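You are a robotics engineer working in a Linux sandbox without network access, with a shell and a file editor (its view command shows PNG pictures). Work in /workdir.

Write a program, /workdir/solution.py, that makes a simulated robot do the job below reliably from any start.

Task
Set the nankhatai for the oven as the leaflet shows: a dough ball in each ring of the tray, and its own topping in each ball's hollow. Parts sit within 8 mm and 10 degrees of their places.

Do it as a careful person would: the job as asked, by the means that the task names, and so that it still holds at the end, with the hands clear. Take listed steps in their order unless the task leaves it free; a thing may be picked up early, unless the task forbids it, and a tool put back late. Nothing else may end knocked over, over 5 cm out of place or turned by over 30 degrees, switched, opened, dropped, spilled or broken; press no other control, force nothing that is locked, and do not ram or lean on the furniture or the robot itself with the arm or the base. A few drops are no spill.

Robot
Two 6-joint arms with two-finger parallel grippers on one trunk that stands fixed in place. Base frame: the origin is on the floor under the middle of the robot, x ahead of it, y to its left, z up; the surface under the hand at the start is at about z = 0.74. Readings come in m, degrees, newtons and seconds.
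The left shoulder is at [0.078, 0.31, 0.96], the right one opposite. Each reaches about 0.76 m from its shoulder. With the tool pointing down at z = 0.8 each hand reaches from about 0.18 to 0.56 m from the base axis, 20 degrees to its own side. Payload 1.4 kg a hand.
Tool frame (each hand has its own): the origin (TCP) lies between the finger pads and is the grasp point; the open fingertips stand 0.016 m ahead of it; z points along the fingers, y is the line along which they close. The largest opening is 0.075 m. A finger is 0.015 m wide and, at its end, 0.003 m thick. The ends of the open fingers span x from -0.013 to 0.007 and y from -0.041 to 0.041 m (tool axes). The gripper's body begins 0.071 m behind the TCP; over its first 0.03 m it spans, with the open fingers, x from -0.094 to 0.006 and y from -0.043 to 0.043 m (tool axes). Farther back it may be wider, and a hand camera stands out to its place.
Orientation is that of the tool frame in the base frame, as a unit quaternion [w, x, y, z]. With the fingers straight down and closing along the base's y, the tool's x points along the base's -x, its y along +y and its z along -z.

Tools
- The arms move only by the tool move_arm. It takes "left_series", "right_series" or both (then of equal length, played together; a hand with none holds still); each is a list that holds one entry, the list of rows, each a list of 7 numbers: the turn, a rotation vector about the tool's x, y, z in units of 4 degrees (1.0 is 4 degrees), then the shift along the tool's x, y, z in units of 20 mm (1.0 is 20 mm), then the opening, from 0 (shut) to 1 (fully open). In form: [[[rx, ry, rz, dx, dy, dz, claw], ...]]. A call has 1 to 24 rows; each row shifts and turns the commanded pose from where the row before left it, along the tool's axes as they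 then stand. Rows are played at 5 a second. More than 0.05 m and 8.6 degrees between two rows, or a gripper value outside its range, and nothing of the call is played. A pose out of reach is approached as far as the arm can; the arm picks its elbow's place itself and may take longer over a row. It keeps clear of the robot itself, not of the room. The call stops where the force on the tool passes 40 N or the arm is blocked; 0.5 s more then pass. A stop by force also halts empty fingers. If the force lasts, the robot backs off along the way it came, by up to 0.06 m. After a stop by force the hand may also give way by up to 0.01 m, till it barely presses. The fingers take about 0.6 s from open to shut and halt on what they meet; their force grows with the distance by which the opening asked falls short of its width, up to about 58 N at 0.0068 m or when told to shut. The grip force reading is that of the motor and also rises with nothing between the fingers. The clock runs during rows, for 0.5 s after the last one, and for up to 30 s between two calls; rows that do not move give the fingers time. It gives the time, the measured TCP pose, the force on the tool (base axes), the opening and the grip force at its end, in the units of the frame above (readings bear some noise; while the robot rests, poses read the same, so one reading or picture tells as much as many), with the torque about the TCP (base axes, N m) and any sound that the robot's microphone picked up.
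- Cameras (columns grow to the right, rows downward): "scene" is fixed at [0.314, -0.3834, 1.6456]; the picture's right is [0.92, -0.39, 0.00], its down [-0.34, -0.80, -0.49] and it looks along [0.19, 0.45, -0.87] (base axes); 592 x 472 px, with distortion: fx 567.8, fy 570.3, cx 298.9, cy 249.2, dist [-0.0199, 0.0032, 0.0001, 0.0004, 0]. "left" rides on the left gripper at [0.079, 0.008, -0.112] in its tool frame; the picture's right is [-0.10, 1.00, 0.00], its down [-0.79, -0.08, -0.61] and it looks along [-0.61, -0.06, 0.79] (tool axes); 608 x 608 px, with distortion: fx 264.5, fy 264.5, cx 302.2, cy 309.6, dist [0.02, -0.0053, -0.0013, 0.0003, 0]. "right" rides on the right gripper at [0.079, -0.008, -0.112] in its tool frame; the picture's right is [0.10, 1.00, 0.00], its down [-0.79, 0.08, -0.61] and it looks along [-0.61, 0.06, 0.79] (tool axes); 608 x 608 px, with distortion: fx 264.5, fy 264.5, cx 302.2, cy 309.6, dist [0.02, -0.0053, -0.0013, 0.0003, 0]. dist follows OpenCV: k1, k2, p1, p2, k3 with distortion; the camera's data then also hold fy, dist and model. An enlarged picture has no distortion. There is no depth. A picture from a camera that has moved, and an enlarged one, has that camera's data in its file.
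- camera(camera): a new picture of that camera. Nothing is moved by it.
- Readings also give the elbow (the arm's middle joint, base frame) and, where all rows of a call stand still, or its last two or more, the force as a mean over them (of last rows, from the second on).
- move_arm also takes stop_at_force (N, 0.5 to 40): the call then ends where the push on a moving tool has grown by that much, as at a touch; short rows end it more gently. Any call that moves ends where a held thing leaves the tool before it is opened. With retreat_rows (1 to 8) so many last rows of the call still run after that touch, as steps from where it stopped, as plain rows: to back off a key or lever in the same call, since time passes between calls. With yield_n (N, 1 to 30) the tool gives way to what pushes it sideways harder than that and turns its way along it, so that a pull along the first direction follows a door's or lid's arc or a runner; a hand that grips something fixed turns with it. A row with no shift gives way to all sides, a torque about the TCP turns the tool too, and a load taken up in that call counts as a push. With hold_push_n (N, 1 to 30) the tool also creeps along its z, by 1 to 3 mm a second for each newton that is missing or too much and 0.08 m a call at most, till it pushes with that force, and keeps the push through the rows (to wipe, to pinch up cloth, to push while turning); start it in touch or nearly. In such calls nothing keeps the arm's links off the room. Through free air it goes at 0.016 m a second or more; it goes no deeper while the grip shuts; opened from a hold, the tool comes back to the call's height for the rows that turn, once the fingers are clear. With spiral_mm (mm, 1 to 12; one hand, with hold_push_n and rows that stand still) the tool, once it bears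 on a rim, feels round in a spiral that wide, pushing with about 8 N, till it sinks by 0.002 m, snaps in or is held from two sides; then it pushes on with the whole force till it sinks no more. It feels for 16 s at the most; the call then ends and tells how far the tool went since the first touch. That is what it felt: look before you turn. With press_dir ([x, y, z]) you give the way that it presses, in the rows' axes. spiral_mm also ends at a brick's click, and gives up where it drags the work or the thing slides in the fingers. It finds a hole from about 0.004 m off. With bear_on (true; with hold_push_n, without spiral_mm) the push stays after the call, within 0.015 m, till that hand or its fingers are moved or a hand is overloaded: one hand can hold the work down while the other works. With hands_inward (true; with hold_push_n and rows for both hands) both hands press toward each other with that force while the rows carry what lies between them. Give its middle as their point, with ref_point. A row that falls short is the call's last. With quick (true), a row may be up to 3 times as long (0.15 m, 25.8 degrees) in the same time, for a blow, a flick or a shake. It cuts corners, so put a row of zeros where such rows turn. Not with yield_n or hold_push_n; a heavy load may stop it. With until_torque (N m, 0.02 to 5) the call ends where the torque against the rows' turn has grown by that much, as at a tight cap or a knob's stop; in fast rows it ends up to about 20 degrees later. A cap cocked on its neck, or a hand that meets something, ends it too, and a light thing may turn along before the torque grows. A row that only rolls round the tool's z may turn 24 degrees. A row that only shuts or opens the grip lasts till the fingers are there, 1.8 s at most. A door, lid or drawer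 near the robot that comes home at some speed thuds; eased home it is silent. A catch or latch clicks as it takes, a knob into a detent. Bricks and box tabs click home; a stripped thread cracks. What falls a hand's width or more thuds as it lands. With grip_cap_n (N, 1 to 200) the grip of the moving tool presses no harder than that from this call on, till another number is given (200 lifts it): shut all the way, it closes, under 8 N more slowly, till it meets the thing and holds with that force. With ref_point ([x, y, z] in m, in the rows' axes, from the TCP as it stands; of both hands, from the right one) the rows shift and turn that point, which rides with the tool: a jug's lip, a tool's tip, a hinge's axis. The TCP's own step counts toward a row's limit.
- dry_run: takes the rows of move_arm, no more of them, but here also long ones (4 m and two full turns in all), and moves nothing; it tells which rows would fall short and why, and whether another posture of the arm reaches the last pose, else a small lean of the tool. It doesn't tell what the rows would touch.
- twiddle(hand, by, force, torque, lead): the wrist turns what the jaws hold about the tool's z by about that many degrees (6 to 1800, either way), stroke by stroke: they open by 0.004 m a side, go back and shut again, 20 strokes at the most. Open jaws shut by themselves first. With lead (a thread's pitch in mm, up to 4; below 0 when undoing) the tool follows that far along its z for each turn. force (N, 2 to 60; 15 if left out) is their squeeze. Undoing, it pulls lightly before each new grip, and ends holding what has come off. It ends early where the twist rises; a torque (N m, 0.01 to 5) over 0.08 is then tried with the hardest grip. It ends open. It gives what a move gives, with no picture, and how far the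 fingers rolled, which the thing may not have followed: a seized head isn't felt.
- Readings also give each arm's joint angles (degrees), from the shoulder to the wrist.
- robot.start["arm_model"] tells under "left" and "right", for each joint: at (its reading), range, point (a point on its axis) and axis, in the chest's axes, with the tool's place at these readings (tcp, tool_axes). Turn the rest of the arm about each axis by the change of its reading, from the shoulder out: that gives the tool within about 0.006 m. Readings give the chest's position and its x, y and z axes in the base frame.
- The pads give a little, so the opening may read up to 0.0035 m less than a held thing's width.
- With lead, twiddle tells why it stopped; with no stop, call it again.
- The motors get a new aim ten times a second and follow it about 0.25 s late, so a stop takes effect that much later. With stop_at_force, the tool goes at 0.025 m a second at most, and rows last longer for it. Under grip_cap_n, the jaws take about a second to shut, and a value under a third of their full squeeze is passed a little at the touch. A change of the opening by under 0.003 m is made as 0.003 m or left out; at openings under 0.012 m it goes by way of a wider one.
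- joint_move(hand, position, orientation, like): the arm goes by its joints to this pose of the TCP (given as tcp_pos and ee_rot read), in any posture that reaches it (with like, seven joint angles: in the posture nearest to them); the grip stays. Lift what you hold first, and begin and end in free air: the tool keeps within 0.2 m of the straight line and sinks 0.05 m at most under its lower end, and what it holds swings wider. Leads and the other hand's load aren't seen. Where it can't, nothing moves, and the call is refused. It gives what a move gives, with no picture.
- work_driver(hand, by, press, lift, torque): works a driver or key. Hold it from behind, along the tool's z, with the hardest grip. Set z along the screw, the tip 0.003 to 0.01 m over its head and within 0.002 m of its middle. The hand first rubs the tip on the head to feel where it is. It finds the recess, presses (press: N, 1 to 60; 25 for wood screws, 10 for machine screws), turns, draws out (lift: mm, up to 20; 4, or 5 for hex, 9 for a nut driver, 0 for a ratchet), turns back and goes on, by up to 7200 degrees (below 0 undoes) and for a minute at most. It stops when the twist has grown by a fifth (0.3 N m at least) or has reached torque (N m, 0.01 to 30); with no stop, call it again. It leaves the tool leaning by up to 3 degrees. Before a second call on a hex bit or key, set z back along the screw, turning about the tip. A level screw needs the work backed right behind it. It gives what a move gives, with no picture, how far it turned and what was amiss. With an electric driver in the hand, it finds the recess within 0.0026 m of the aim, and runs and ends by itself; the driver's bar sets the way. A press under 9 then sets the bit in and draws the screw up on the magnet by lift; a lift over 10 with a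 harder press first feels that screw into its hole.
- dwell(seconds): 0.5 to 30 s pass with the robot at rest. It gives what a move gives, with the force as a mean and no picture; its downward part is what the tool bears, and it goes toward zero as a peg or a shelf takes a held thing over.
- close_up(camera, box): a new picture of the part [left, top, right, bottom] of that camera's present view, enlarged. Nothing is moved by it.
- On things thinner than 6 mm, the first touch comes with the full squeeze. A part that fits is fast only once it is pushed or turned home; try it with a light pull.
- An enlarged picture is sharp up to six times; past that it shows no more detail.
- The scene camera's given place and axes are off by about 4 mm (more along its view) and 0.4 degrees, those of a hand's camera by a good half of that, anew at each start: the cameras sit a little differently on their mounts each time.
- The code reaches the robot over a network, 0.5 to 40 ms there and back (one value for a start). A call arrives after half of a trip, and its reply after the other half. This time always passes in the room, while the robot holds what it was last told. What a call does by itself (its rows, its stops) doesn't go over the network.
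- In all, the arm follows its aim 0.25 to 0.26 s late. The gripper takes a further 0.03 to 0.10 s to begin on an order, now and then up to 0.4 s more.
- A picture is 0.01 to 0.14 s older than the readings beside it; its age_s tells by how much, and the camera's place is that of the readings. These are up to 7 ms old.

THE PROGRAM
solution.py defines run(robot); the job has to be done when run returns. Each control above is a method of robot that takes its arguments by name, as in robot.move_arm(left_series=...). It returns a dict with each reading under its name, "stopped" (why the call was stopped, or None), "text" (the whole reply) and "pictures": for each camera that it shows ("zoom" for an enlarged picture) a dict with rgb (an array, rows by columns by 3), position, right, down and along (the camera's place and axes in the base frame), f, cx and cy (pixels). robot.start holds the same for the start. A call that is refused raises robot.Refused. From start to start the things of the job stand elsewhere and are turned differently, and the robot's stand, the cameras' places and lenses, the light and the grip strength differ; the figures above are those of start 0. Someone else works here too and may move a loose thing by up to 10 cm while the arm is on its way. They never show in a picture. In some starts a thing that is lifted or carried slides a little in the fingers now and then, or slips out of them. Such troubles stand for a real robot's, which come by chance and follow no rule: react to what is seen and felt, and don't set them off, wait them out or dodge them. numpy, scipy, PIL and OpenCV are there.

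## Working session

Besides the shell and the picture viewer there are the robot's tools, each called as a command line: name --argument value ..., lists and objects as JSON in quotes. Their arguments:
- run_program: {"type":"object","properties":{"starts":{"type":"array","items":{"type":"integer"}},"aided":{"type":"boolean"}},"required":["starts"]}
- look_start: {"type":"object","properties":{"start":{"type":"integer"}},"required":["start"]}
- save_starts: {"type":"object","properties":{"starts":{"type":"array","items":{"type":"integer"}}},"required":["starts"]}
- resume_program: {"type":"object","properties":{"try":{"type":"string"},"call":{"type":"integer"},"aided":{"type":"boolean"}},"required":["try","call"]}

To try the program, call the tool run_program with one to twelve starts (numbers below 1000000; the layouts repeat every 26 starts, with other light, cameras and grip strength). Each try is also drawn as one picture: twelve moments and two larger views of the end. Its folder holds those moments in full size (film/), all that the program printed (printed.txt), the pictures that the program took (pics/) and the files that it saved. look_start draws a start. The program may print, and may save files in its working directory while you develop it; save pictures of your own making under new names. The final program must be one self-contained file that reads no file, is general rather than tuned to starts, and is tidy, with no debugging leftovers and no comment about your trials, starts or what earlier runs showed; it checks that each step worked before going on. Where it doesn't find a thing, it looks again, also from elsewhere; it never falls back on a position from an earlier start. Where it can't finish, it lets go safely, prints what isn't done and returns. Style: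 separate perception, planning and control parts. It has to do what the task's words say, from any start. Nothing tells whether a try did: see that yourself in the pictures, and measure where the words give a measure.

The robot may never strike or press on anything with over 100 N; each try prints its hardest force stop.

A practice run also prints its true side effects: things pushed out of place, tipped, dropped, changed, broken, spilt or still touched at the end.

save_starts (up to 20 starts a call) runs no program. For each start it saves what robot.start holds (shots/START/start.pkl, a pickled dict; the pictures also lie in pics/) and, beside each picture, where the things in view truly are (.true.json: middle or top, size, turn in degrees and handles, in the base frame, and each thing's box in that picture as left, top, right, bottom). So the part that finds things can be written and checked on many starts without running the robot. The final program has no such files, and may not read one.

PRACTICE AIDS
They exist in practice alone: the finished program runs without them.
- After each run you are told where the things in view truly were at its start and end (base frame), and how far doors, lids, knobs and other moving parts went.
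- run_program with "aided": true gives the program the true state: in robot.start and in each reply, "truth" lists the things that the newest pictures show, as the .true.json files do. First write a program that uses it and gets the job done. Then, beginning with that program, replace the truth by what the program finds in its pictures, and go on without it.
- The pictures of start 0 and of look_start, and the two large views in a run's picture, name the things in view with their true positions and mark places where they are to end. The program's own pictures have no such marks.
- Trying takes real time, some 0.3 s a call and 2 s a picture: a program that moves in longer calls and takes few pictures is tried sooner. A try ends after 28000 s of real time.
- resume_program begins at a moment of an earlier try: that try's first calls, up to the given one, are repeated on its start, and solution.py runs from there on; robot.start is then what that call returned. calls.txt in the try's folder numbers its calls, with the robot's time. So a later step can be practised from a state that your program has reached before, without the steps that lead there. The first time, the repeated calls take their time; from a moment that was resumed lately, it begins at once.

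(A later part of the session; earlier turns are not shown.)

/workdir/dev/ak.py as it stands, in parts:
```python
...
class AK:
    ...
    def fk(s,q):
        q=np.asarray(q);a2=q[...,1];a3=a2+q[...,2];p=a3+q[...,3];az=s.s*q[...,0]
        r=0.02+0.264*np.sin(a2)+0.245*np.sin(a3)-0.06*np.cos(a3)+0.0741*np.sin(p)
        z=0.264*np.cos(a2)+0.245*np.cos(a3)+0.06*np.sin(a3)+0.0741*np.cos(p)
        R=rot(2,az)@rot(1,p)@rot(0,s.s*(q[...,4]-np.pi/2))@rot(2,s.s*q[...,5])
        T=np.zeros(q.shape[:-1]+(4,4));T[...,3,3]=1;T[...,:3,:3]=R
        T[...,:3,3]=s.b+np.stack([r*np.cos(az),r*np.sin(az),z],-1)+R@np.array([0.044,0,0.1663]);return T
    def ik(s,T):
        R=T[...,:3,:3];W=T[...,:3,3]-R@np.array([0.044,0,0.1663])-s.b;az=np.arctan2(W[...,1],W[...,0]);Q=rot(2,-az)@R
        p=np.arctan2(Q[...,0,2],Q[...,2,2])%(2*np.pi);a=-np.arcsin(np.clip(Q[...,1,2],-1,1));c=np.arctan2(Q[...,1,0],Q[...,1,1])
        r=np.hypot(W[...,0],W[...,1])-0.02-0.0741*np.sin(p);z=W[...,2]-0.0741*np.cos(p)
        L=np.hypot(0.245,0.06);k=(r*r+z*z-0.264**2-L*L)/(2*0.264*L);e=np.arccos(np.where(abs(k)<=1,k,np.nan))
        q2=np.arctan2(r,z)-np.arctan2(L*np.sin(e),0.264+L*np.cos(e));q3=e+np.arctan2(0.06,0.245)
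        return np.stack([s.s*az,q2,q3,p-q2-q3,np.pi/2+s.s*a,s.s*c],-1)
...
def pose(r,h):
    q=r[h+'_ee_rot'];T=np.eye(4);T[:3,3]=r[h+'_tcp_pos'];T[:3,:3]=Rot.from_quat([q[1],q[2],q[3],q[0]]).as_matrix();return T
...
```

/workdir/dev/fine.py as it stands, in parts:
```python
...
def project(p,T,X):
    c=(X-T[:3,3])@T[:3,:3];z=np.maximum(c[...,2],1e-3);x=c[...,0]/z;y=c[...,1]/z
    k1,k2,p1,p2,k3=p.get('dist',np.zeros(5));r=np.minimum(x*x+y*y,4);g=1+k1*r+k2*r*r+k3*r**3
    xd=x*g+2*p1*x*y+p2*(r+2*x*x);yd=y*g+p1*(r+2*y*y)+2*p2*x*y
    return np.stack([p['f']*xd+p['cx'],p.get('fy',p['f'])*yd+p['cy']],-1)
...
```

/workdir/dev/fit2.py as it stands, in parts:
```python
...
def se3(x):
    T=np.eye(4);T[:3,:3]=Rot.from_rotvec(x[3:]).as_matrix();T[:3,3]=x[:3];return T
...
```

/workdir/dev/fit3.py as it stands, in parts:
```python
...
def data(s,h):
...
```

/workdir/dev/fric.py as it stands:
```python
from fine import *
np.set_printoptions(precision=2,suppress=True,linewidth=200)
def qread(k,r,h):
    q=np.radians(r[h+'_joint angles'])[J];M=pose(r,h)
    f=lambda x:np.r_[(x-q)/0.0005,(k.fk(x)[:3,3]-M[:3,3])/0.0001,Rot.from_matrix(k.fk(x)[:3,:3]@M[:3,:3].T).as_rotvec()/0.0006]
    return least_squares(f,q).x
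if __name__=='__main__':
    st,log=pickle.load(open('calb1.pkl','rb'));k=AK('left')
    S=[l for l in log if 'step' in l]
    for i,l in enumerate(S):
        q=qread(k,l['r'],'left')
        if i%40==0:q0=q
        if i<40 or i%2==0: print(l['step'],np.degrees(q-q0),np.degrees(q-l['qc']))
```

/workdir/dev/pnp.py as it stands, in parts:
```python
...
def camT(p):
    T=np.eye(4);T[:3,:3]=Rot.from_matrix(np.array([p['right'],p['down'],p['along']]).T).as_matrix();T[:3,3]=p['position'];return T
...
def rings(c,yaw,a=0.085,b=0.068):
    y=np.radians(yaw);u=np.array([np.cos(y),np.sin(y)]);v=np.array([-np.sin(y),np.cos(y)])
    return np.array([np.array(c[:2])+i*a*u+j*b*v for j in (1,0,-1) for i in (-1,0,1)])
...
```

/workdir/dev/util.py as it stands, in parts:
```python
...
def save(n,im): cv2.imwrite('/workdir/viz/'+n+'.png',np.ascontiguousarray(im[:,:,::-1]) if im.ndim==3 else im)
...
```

```bash
cd /workdir/dev; cat > fit5.py <<'E'
from fit3 import *
import fit2
sets=[]
for s in (1,18):
  for h in ('left','right'):
    k,D,st=data(s,h)
    Xm=np.eye(4);Xm[:3,3]=np.median([d['X'][:3,3] for d in D],0);Xm[:3,:3]=Rot.from_matrix([d['X'][:3,:3] for d in D]).mean().as_matrix()
    sig=np.r_[[0.05]*6,[0.005]*6,[0.005]*6,[0.003]*3,[0.006]*3,[0.02]*3,[0.03]*3,[0.003]*2]
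    Q=np.array([d['q'] for d in D]);G=np.array([d['g'] for d in D]);M=np.array([d['mv'] for d in D]);TT=np.array([d['T'] for d in D]);tip=np.linalg.inv(Xm)[:,3]
    use=np.array([d['step'] is None for d in D])
    def model(x):
        B=se3(x[24:30]);B[:3,3]+=k.b-B[:3,:3]@k.b
        dq=x[:6]+x[6:12]*G+x[12:18]*M;dq[:,3:5]+=x[30:32]*np.tanh(G[:,3:5]/0.06)
        return B@k.fk(Q+dq)
    def res(x):
        x=x*sig;T=model(x)@Xm@se3(x[18:24])
        return np.c_[((TT-T)@tip)[:,:3]*1000,np.degrees(Rot.from_matrix(TT[:,:3,:3]@T[:,:3,:3].transpose(0,2,1)).as_rotvec())]
    r=least_squares(lambda x:np.r_[(res(x)[use]*[1,1,1,5,5,5]).ravel(),x*0.3],np.zeros(32),loss='cauchy',f_scale=0.5);x=r.x*sig;R=res(r.x)
    print(s,h,use.sum(),'b',np.degrees(x[:6]),'c',np.degrees(x[6:12]),'bl',np.degrees(x[12:18]),np.degrees(x[30:]),'\n   cam',x[18:21]*1000,np.degrees(x[21:24]),'base',x[24:27]*1000,np.degrees(x[27:30]),'med',np.median(abs(R[use]),0))
    qt=k.ik(model(x));qa=k.ik(TT@np.linalg.inv(Xm@se3(x[18:24])))
    for i in [i for i in np.argsort(Q[:,2]) if use[i]][:9 if s==1 else 4]:
        print('    q3 read %.1f model %.1f actual %.1f'%tuple(np.degrees([Q[i,2],qt[i,2],qa[i,2]])),R[i],'dq',np.degrees(qa[i]-Q[i]),'trk',np.degrees(D[i]['trk'][1:4]))
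E
python3 fit5.py
```

```text
1 left 55 b [-0.22  0.82 -0.22  4.86  0.55 -0.06] c [-0.    0.05 -0.02  0.34  0.4   0.  ] bl [-0.17 -0.05 -0.   -0.01 -0.03 -0.01] [0.12 0.07] 
   cam [1.61 0.51 6.19] [-0.08  0.16  0.07] base [16.59 -1.84 -9.71] [-0.18 -1.66  0.08] med [0.25 0.24 0.2  0.03 0.04 0.04]
    q3 read 30.7 model nan actual 22.6 [-15.15   1.91 -13.54   0.27   2.14   0.03] dq [-0.17  6.33 -8.12  8.45  0.78 -0.08] trk [-0.33  1.14 -2.11]
    q3 read 34.8 model nan actual 18.6 [-9.01  4.07 -8.93  0.56  1.4  -0.  ] dq [ -0.65   9.78 -16.19  12.73   0.95  -0.69] trk [-2.61  3.73 -1.89]
    q3 read 37.7 model nan actual 22.7 [-3.31  0.66 -1.08  0.05  0.04  0.05] dq [ -0.34   8.51 -15.04  11.09   0.81  -0.26] trk [-0.91  0.89 -0.52]
    q3 read 39.0 model nan actual 23.0 [-1.34  1.39 -0.09  0.01 -0.08  0.08] dq [ -1.28   8.88 -15.99  11.17   1.26  -0.67] trk [-0.43 -0.01 -0.98]
    q3 read 42.7 model 30.7 actual 32.3 [-0.29  0.97 -0.31 -0.07 -0.02 -0.06] dq [ -1.42   6.37 -10.35   8.58   1.08  -1.23] trk [-1.52  2.13 -1.46]
    q3 read 46.2 model 32.6 actual 34.3 [-1.27  0.24  0.33  0.04 -0.05 -0.02] dq [ -0.51   6.95 -11.93   9.42   0.8   -0.52] trk [-0.05 -0.16  0.03]
    q3 read 46.5 model 33.1 actual 34.8 [-0.94  0.18 -0.61 -0.04 -0.05  0.06] dq [ -0.6    6.84 -11.68   9.05   0.71  -0.11] trk [-0.8   0.71 -0.42]
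    q3 read 47.5 model 35.2 actual 36.2 [-0.96  0.99 -0.66  0.01  0.13 -0.  ] dq [ -0.67   6.69 -11.26   8.84   0.96  -0.56] trk [-0.62  0.78 -0.7 ]
    q3 read 49.0 model 36.6 actual 37.6 [-0.82  0.33  0.12  0.02 -0.02  0.02] dq [ -0.66   6.67 -11.46   9.76   1.04  -0.76] trk [-1.54  1.8  -0.79]
1 right 29 b [ 0.36  0.03 -0.02  3.8   0.38 -0.88] c [ 0.    0.08 -0.1   0.28  0.22  0.  ] bl [-0.16 -0.03  0.03 -0.   -0.06 -0.02] [0.18 0.1 ] 
   cam [-3.06  1.18 -5.97] [-0.05  0.02  0.08] base [15.36 -2.72 -8.36] [ 0.   -1.06  0.13] med [0.25 0.27 0.15 0.03 0.04 0.02]
    q3 read 31.0 model nan actual nan [-3.95 -2.23 -1.47 -0.07  0.17  0.02] dq [-0.42   nan   nan   nan  0.88 -2.11] trk [-1.03  1.05 -0.47]
    q3 read 32.7 model 22.7 actual 25.0 [-0.48 -0.95 -0.44 -0.03  0.05  0.02] dq [-1.1   4.94 -7.7   6.74  0.35 -2.58] trk [-1.46  3.83 -2.02]
    q3 read 34.2 model nan actual 21.4 [-1.06 -0.66 -0.74  0.04 -0.04 -0.02] dq [ -0.76   7.34 -12.84   8.71   0.33  -2.18] trk [-0.87  1.   -0.36]
    q3 read 35.7 model nan actual 21.6 [-0.76 -0.85 -0.52 -0.04 -0.1  -0.24] dq [ -0.29   7.88 -14.03   9.55   0.65  -1.68] trk [-1.54  2.4  -1.18]
    q3 read 36.2 model 24.3 actual 25.4 [ 0.26 -0.76  0.26  0.04 -0.07 -0.02] dq [ -0.67   6.38 -10.78   8.49   1.1   -2.35] trk [-0.27  1.32 -0.7 ]
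    q3 read 40.6 model 29.8 actual 30.2 [-0.28  0.02  0.15  0.01 -0.01 -0.03] dq [ -0.44   6.08 -10.37   8.07   0.72  -2.07] trk [-0.93  0.98 -0.98]
    q3 read 42.7 model 29.4 actual 31.5 [-0.95 -0.25  0.04  0.04 -0.08 -0.06] dq [ -0.56   6.39 -11.22   8.61   0.5   -1.88] trk [-0.8   0.44 -0.08]
    q3 read 46.3 model 41.5 actual 41.1 [ 0.46  0.09 -0.06 -0.01  0.06  0.03] dq [-1.17  3.67 -5.23  4.79  0.74 -2.57] trk [-0.08 -0.2   0.03]
    q3 read 53.6 model 47.2 actual 46.9 [ 0.22  0.06  0.34  0.    0.08 -0.03] dq [-0.72  4.28 -6.73  5.79  1.35 -2.16] trk [-0.7   0.6  -0.48]
18 left 53 b [ 0.09  0.65  0.08 -1.29  0.41 -1.43] c [0.   0.04 0.04 0.21 0.2  0.  ] bl [-0.13 -0.04 -0.01 -0.02 -0.04 -0.04] [0.08 0.1 ] 
   cam [-1.78 -0.02  0.45] [-0.13  0.03  0.11] base [-3.69 -1.85 -3.03] [ 0.12 -1.33 -0.03] med [0.15 0.17 0.13 0.03 0.04 0.03]
    q3 read 30.0 model 34.7 actual 34.7 [-0.03  0.25 -0.12  0.01  0.05  0.02] dq [ 0.38 -1.98  4.65 -3.67  1.09 -1.08] trk [-0.15 -1.    0.93]
    q3 read 38.8 model 42.3 actual 41.9 [-0.09 -0.15  0.21  0.05  0.07  0.04] dq [ 0.44 -1.33  3.13 -2.78  0.79 -0.94] trk [-0.83  1.04 -0.87]
    q3 read 41.6 model 44.6 actual 44.6 [ 0.03  1.04  0.01 -0.    0.11  0.12] dq [ 0.6  -1.16  2.95 -2.75  0.88 -0.91] trk [-0.29 -0.81  0.69]
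    q3 read 43.2 model 46.7 actual 46.6 [ 0.25  1.12 -0.23 -0.    0.04  0.13] dq [ 0.51 -1.47  3.37 -2.8   0.83 -1.19] trk [-0.52  0.79 -0.45]
18 right 30 b [ 0.37 -0.04  1.    0.69  1.37  2.33] c [ 0.    0.04 -0.01  0.23  0.07  0.  ] bl [-0.14 -0.04  0.    0.   -0.05 -0.03] [0.13 0.14] 
   cam [ 1.79  3.11 -6.4 ] [-0.39  0.05  0.02] base [ 7.02 -0.99 -2.35] [-0.08 -0.82  0.13] med [0.13 0.13 0.11 0.03 0.02 0.02]
    q3 read 35.6 model 33.1 actual 32.9 [-0.03  0.16  0.   -0.    0.    0.01] dq [-0.22  2.15 -2.66  2.49  1.56  1.43] trk [-1.34  1.32 -0.23]
    q3 read 36.9 model 32.9 actual 33.4 [ 0.24 -0.92 -0.1  -0.01 -0.   -0.05] dq [ 0.06  2.51 -3.48  2.96  2.05  1.65] trk [ 0.55  1.04 -0.66]
    q3 read 38.2 model 34.0 actual 34.5 [-0.22 -0.04 -0.09  0.07 -0.   -0.01] dq [ 0.2   2.47 -3.65  2.95  1.78  1.79] trk [-1.57  2.29 -1.61]
    q3 read 46.9 model 43.7 actual 44.0 [-0.15 -0.01 -0.22 -0.01 -0.02 -0.04] dq [ 0.21  2.09 -2.93  2.68  2.06  1.86] trk [-0.6   0.69 -0.43]
```

```bash
cd /workdir/dev; cat > tips.py <<'E'
from fine import *
np.set_printoptions(precision=2,suppress=True,linewidth=200)
rowsim=[]
for h in ('left','right'):
    ims=[]
    for s in range(0,8):
        st=pickle.load(open(f'../shots/{s}/start.pkl','rb'));p=st['pictures'][h];X=np.linalg.inv(pose(st,h))@camT(p)
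        print(h,s,X[:3,3]*1000,np.degrees(Rot.from_matrix(X[:3,:3]).as_rotvec()),p['cx'],p['cy'],p['f'],p['dist'])
        im=cv2.resize(p['rgb'][250:310,210:400],None,fx=4,fy=2,interpolation=cv2.INTER_CUBIC)
        uv=project(p,X,np.array([[0.0,y,0.016] for y in(-0.0385,0.0385)]))
        for u in uv: cv2.circle(im,(int((u[0]-210+.5)*4),int((u[1]-250+.5)*2)),2,(255,0,0),-1)
        ims.append(im)
    rowsim.append(np.vstack(ims))
save('a',np.hstack(rowsim))
E
python3 tips.py
```

```text
left 0 [  80.48    8.39 -113.22] [-28.46 -31.25  91.78] 302.2 309.6 264.5 [ 0.02 -0.01 -0.    0.    0.  ]
left 1 [  80.74    7.48 -113.26] [-28.45 -31.37  91.71] 302.2 309.6 264.5 [ 0.02 -0.01 -0.    0.    0.  ]
left 2 [  80.2     7.17 -113.41] [-28.44 -31.41  91.78] 302.2 309.6 264.5 [ 0.02 -0.01 -0.    0.    0.  ]
left 3 [  80.68    8.07 -113.29] [-28.49 -31.34  91.78] 302.2 309.6 264.5 [ 0.02 -0.01 -0.    0.    0.  ]
left 4 [  80.34    8.12 -112.79] [-28.36 -31.38  91.77] 302.2 309.6 264.5 [ 0.02 -0.01 -0.    0.    0.  ]
left 5 [  81.21    7.9  -113.37] [-28.5  -31.36  91.66] 302.2 309.6 264.5 [ 0.02 -0.01 -0.    0.    0.  ]
left 6 [  80.84    7.69 -113.46] [-28.46 -31.33  91.92] 302.2 309.6 264.5 [ 0.02 -0.01 -0.    0.    0.  ]
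left 7 [  79.92    8.67 -112.69] [-28.39 -31.4   91.79] 302.2 309.6 264.5 [ 0.02 -0.01 -0.    0.    0.  ]
right 0 [  78.63   -7.11 -111.22] [-30.55 -27.68  81.03] 302.2 309.6 264.5 [ 0.02 -0.01 -0.    0.    0.  ]
right 1 [  79.13   -6.91 -111.64] [-30.55 -27.64  81.1 ] 302.2 309.6 264.5 [ 0.02 -0.01 -0.    0.    0.  ]
right 2 [  79.63   -6.93 -111.42] [-30.6  -27.6   81.19] 302.2 309.6 264.5 [ 0.02 -0.01 -0.    0.    0.  ]
right 3 [  79.07   -7.25 -111.58] [-30.63 -27.65  81.08] 302.2 309.6 264.5 [ 0.02 -0.01 -0.    0.    0.  ]
right 4 [  78.94   -7.15 -111.35] [-30.55 -27.86  81.1 ] 302.2 309.6 264.5 [ 0.02 -0.01 -0.    0.    0.  ]
right 5 [  78.76   -7.11 -111.38] [-30.56 -27.67  80.98] 302.2 309.6 264.5 [ 0.02 -0.01 -0.    0.    0.  ]
right 6 [  79.21   -6.97 -111.54] [-30.6  -27.72  81.16] 302.2 309.6 264.5 [ 0.02 -0.01 -0.    0.    0.  ]
right 7 [  78.87   -8.03 -111.78] [-30.49 -27.74  81.07] 302.2 309.6 264.5 [ 0.02 -0.01 -0.    0.    0.  ]
```

View /workdir/viz/a.png

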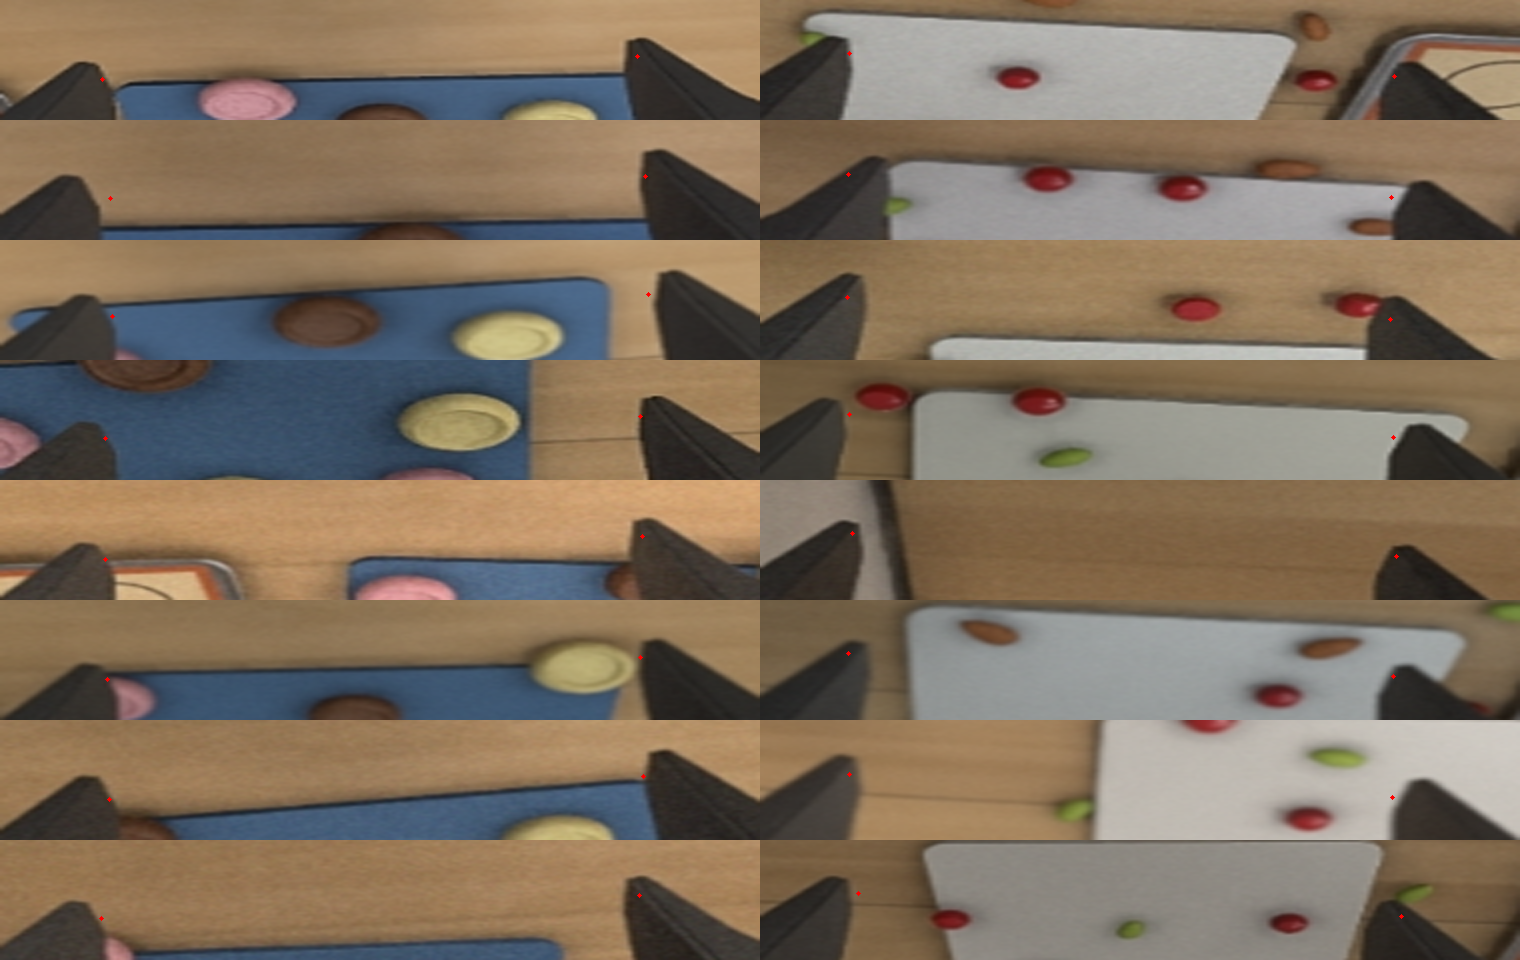

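```bash
cd /workdir/dev; cat > tips2.py <<'E'
from fine import *
np.set_printoptions(precision=2,suppress=True,linewidth=200)
def apexes(p,X,w):
    out=[]
    for sg in (-1,1):
        y=sg*(w/2+0.001)+np.linspace(-0.008,0.008,321);t=np.linspace(0.009,-0.009,361)
        P=np.array([0.004,0,0.016])+t[:,None,None]*np.array([0.86,0,0.51])+y[None,:,None]*np.array([0,1,0])
        uv=project(p,X,P).astype(np.float32);g=cv2.remap(p['rgb'][...,0].astype(np.float32),uv[...,0],uv[...,1],cv2.INTER_LINEAR)
        g=cv2.GaussianBlur(g,(0,0),2);thr=(np.percentile(g,5)+np.median(g[:40]))/2;m=g<thr
        top=np.nonzero(m.sum(1)>=12)[0][0];c=np.nonzero(m[top+20])[0].mean()
        a=P[top,0].copy();a[1]=np.interp(c,np.arange(len(y)),y);out.append(a)
    return np.array(out)
if __name__=='__main__':
  for s in (1,2,10):
    st,log=pickle.load(open(f'../runs/006_start{s}/log.pkl','rb'))
    for h in ('left','right'):
        F=[l for l in log if 'fing' in l and l['h']==h]
        X=np.linalg.inv(pose(F[0]['r'],h))@camT(F[0]['pic']);W=np.array([l['r'][h+'_grip_width'] for l in F[:4]])
        A=np.array([apexes(l['pic'],X,w) for l,w in zip(F[:4],W)])
        sep=A[:,1,1]-A[:,0,1];k=np.polyfit(W,sep,1);print(s,h,'slope %.4f  thick %.2f'%(k[0],k[1]/k[0]*1000),(sep-np.polyval(k,W))*1000,'mid',(A.mean(1)[:,1]*1000),'x',A[:,:,0].ravel()*1000)
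        tip=X[:3,3]+(A[0].mean(0)-X[:3,3])/k[0];print('   tip',tip*1000,'rel cam',(tip-X[:3,3])*1000)
        if s==1:
            p=F[0]['pic'];Xs=X.copy();Xs[:3,3]-=tip-np.array([0.004,0,0.016]);ims=[]
            for sg in (-1,1):
                xs=np.linspace(0.012,-0.04,521);zs=np.linspace(-0.03,0.022,521);P=np.stack(np.broadcast_arrays(xs[None],sg*0.03755,zs[:,None]),-1);uv=project(p,Xs,P).astype(np.float32)
                im=cv2.remap(p['rgb'],uv[...,0],uv[...,1],cv2.INTER_CUBIC);im=(255*(im/255.)**0.6).astype(np.uint8);im[::100]=im[:,20::100]=(255,0,0);ims.append(im)
            save('f'+h,np.hstack(ims))
  save('a',np.vstack([cv2.imread(f'../viz/f{h}.png')[...,::-1] for h in('left','right')]))
E
python3 tips2.py
```

```text
1 left slope 1.0625  thick 3.15 [-0.1   0.14  0.02 -0.07] mid [-1.6  -1.58 -1.57 -1.59] x [6.97 7.01 6.92 7.01 6.97 6.97 6.97 6.97]
   tip [11.29 -1.06 10.08] rel cam [-68.87  -8.62 123.  ]
1 right slope 0.9797  thick 3.14 [-0.11  0.14  0.06 -0.1 ] mid [3.82 3.83 3.84 3.86] x [6.02 5.76 5.98 5.81 5.94 5.85 5.94 5.85]
   tip [ 4.37  4.04 19.78] rel cam [-75.1   10.85 131.19]
2 left slope 1.0585  thick 3.29 [-0.02  0.07 -0.09  0.04] mid [0.17 0.15 0.15 0.15] x [7.4  6.88 7.27 6.92 7.23 7.01 7.18 7.05]
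   tip [11.21  0.55 10.64] rel cam [-69.61  -6.41 123.49]
2 right slope 0.9704  thick 3.35 [-0.03  0.07 -0.06  0.02] mid [0.07 0.1  0.08 0.09] x [6.37 6.41 6.37 6.37 6.37 6.37 6.37 6.37]
   tip [ 4.15  0.28 21.35] rel cam [-75.61   7.08 132.96]
10 left slope 1.0266  thick 3.26 [-0.04  0.05  0.03 -0.04] mid [-3.55 -3.53 -3.54 -3.55] x [7.53 7.48 7.53 7.53 7.53 7.53 7.53 7.53]
   tip [ 9.38 -3.28 14.69] rel cam [-70.65 -10.06 127.34]
10 right slope 0.9998  thick 3.54 [-0.23  0.32  0.09 -0.19] mid [1.95 2.25 2.24 2.25] x [4.43 5.98 4.43 4.39 4.43 4.39 4.43 4.39]
   tip [ 5.19  1.95 16.74] rel cam [-74.93   8.86 128.49]
```

View /workdir/viz/a.png

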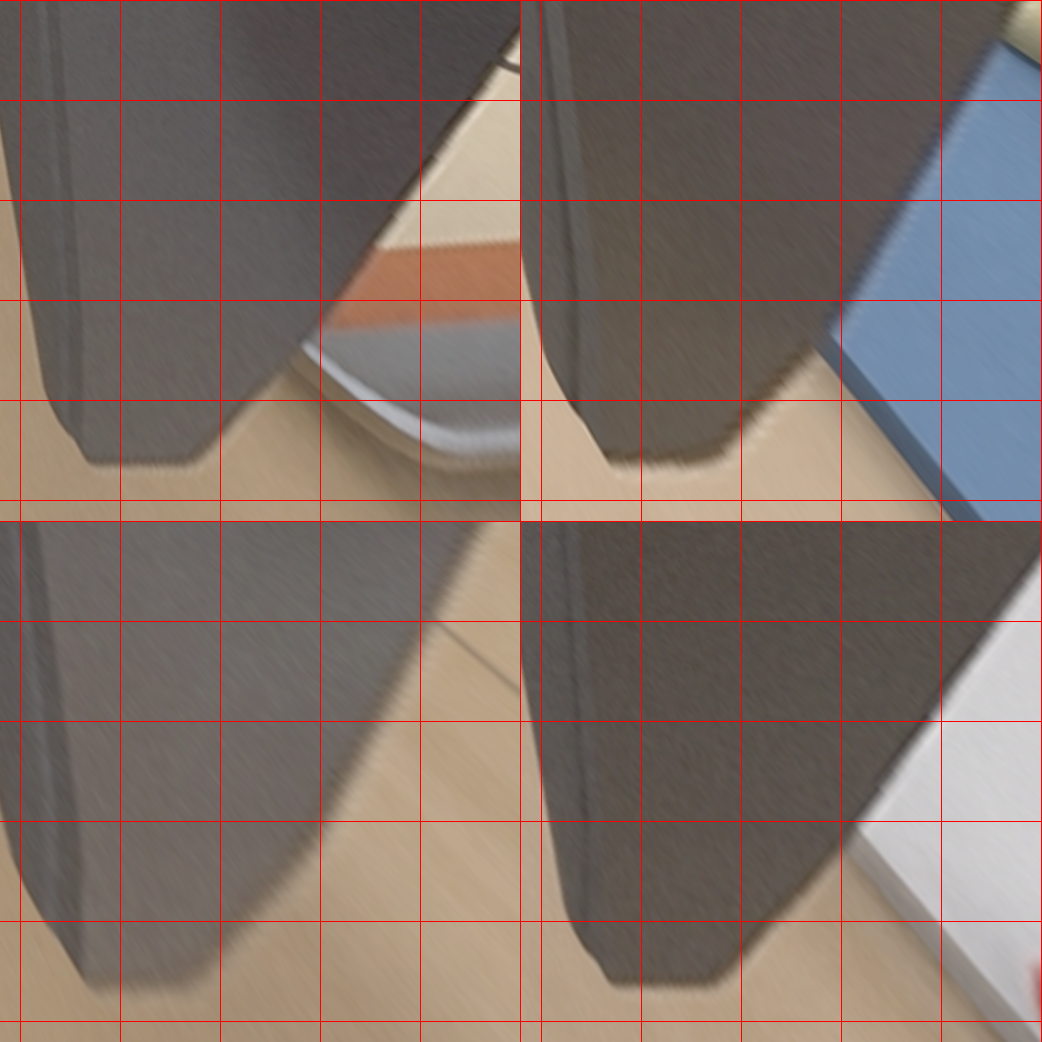

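```bash
cd /workdir/dev; python3 - <<'E'
s=open('fit5.py').read()
s=s.replace("[0.003]*2]","[0.003]*2,0.05]").replace("np.zeros(32)","np.zeros(33)").replace("x[30:]),","x[30:32]),'scale',x[32]*100,")
s=s.replace("        return np.c_[((TT-T)","        TT=T0.copy();TT[:,:3,3]=c0+(TT[:,:3,3]-c0)*(1+x[32])\n        return np.c_[((TT-T)")
s=s.replace("    use=np.array([d['step'] is None for d in D])","    use=np.array([d['step'] is None and d['q'][2]>0.85 for d in D]);T0=TT;c0=np.r_[st['truth'][0]['centre'][:2],0.742]")
s=s[:s.index("    qt=k.ik")]
s+="""    Xt=Xm@se3(x[18:24]);print('   true cam',Xt[:3,3]*1000,'nominal',Xm[:3,3]*1000,Rot.from_matrix(Xm[:3,:3]).as_rotvec()*1000)
    o=[d['obs'] for d in D];
    def f(y):
        r=[]
        for d in D[:25]:
            R,idx,px=d['obs'];X,t=hit(d['T'],R,0.742);C=rings(st['truth'][0]['centre'],st['truth'][0]['yaw'],0.085+y[1],0.068+y[2]);r.append(np.linalg.norm(X[:,:2]-C[idx],axis=1)-0.025-y[0])
        return np.concatenate(r)*1000
    print('   ring dims',least_squares(f,np.zeros(3),loss='soft_l1',f_scale=0.1).x*1000)
"""
open('fit6.py','w').write(s)
E
python3 fit6.py
```

```text
1 left 47 b [-0.22  0.9  -0.13  4.54  0.56 -0.05] c [0.   0.04 0.02 0.28 0.35 0.  ] bl [-0.16 -0.06  0.   -0.02 -0.03 -0.01] [0.12 0.09] scale 0.35993443356785504 
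   cam [1.59 0.33 6.05] [-0.07  0.16  0.07] base [16.54 -1.77 -7.36] [-0.16 -1.61  0.08] med [0.15 0.18 0.14 0.03 0.03 0.04]
   true cam [  75.7     8.26 -108.49] nominal [  79.8     7.07 -113.08] [-496.22 -547.68 1600.99]
   ring dims [-0.09  0.05  0.05]
1 right 21 b [ 0.41  0.47  0.23  3.11  0.38 -0.82] c [-0.    0.04 -0.01  0.24  0.25  0.  ] bl [-0.16 -0.05 -0.01  0.   -0.04 -0.03] [0.14 0.11] scale 0.19970181933111858 
   cam [-2.94  1.2  -6.08] [-0.02  0.03  0.09] base [16.03 -2.81 -5.04] [ 0.01 -1.09  0.15] med [0.06 0.1  0.15 0.01 0.03 0.01]
   true cam [  81.7   -10.63 -116.85] nominal [  79.24   -7.43 -111.31] [-533.23 -483.68 1415.21]
   ring dims [-0.09  0.05  0.06]
18 left 48 b [ 0.1   0.69  0.04 -1.28  0.41 -1.43] c [ 0.    0.04  0.05  0.2   0.22 -0.  ] bl [-0.13 -0.04 -0.01 -0.02 -0.04 -0.04] [0.08 0.1 ] scale -0.05029503391686936 
   cam [-1.78 -0.04  0.51] [-0.14  0.03  0.11] base [-3.67 -1.86 -3.15] [ 0.12 -1.36 -0.03] med [0.13 0.14 0.11 0.03 0.03 0.03]
   true cam [  79.57    7.14 -112.79] nominal [  79.68    8.94 -113.22] [-496.4  -546.75 1600.78]
   ring dims [-0.09  0.05  0.05]
18 right 24 b [0.38 0.11 0.95 0.51 1.38 2.34] c [ 0.    0.03  0.03  0.22 -0.02  0.  ] bl [-0.14 -0.05 -0.    0.01 -0.05 -0.03] [0.12 0.15] scale 0.08151016957989367 
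   cam [ 1.81  3.16 -6.48] [-0.38  0.05  0.02] base [ 7.03 -1.06 -1.27] [-0.08 -0.79  0.14] med [0.12 0.14 0.09 0.03 0.02 0.02]
   true cam [  81.06   -6.7  -118.46] nominal [  79.42   -8.36 -111.4 ] [-533.93 -483.21 1414.94]
   ring dims [-0.09  0.04  0.06]
```

```bash
cd /workdir; ls; ls dev runs shots viz | head -150; cat dev/ak.py
```

```text
dev
mont.py
pics
runs
shots
solution.py
start0
stats.py
viz
dev:
ak.py
cal1.pkl
cal10.pkl
cal2.pkl
calb1.pkl
calb18.pkl
exp1.py
exp2.py
fine.py
fit1.py
fit2.py
fit3.py
fit4.py
fit5.py
fit6.py
fric.py
kin.py
pnp.py
reach.py
tips.py
tips2.py
traygeo.py
util.py
v1.py

runs:
002_start1
004_start2
005_start0
006_start1
006_start10
006_start2
007_start1
007_start18

shots:
0
1
10
11
12
13
14
15
16
17
18
19
2
20
21
22
23
24
25
3
4
5
6
7
8
9

viz:
a.png
b.png
fleft.png
fright.png
leaf.png
m0.png
m1.png
m2.png
obj.png
import numpy as np, cv2, pickle, time
from scipy.spatial.transform import Rotation as Rot
from scipy.optimize import least_squares
J=[0,1,3,4,5,6]
LIM=np.radians([[-148,173],[-88,118],[2,175],[-88,88],[2,178],[-118,118]])
def rot(ax,a):
    c,s=np.cos(a),np.sin(a);i,j=[(1,2),(2,0),(0,1)][ax];R=np.zeros(np.shape(a)+(3,3));R[...,ax,ax]=1
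    R[...,i,i]=c;R[...,j,j]=c;R[...,i,j]=-s;R[...,j,i]=s;return R
class AK:
    def __init__(s,h):
        s.s=-1 if h=='left' else 1;s.b=np.array([0.06,-0.3*s.s,0.96])
    def fk(s,q):
        q=np.asarray(q);a2=q[...,1];a3=a2+q[...,2];p=a3+q[...,3];az=s.s*q[...,0]
        r=0.02+0.264*np.sin(a2)+0.245*np.sin(a3)-0.06*np.cos(a3)+0.0741*np.sin(p)
        z=0.264*np.cos(a2)+0.245*np.cos(a3)+0.06*np.sin(a3)+0.0741*np.cos(p)
        R=rot(2,az)@rot(1,p)@rot(0,s.s*(q[...,4]-np.pi/2))@rot(2,s.s*q[...,5])
        T=np.zeros(q.shape[:-1]+(4,4));T[...,3,3]=1;T[...,:3,:3]=R
        T[...,:3,3]=s.b+np.stack([r*np.cos(az),r*np.sin(az),z],-1)+R@np.array([0.044,0,0.1663]);return T
    def ik(s,T):
        R=T[...,:3,:3];W=T[...,:3,3]-R@np.array([0.044,0,0.1663])-s.b;az=np.arctan2(W[...,1],W[...,0]);Q=rot(2,-az)@R
        p=np.arctan2(Q[...,0,2],Q[...,2,2])%(2*np.pi);a=-np.arcsin(np.clip(Q[...,1,2],-1,1));c=np.arctan2(Q[...,1,0],Q[...,1,1])
        r=np.hypot(W[...,0],W[...,1])-0.02-0.0741*np.sin(p);z=W[...,2]-0.0741*np.cos(p)
        L=np.hypot(0.245,0.06);k=(r*r+z*z-0.264**2-L*L)/(2*0.264*L);e=np.arccos(np.where(abs(k)<=1,k,np.nan))
        q2=np.arctan2(r,z)-np.arctan2(L*np.sin(e),0.264+L*np.cos(e));q3=e+np.arctan2(0.06,0.245)
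        return np.stack([s.s*az,q2,q3,p-q2-q3,np.pi/2+s.s*a,s.s*c],-1)
    def ok(s,q,m=0.05): return bool(np.all(q>LIM[:,0]+m) and np.all(q<LIM[:,1]-m))
def mk(p,yaw,tilt,roll=0):
    T=np.eye(4);T[:3,3]=p;T[:3,:3]=(Rot.from_euler('z',yaw,degrees=True)*Rot.from_euler('y',-tilt,degrees=True)*Rot.from_euler('x',roll,degrees=True)*Rot.from_quat([0,1,0,0])).as_matrix();return T
def pose(r,h):
    q=r[h+'_ee_rot'];T=np.eye(4);T[:3,3]=r[h+'_tcp_pos'];T[:3,:3]=Rot.from_quat([q[1],q[2],q[3],q[0]]).as_matrix();return T
def rows(T0,T1,claw,step=0.03,astep=7):
    p0,p1=T0[:3,3],T1[:3,3];R0,R1=Rot.from_matrix(T0[:3,:3]),Rot.from_matrix(T1[:3,:3])
    n=int(max(1,np.ceil(np.linalg.norm(p1-p0)/step),np.ceil(np.degrees((R0.inv()*R1).magnitude())/astep)))
    rv=(R0.inv()*R1).as_rotvec()/n;out=[];R=R0
    for i in range(n):
        out.append(list(np.degrees(rv)/4)+list(R.inv().apply((p1-p0)/n)/0.02)+[claw]);R=R*Rot.from_rotvec(rv)
    return out
```

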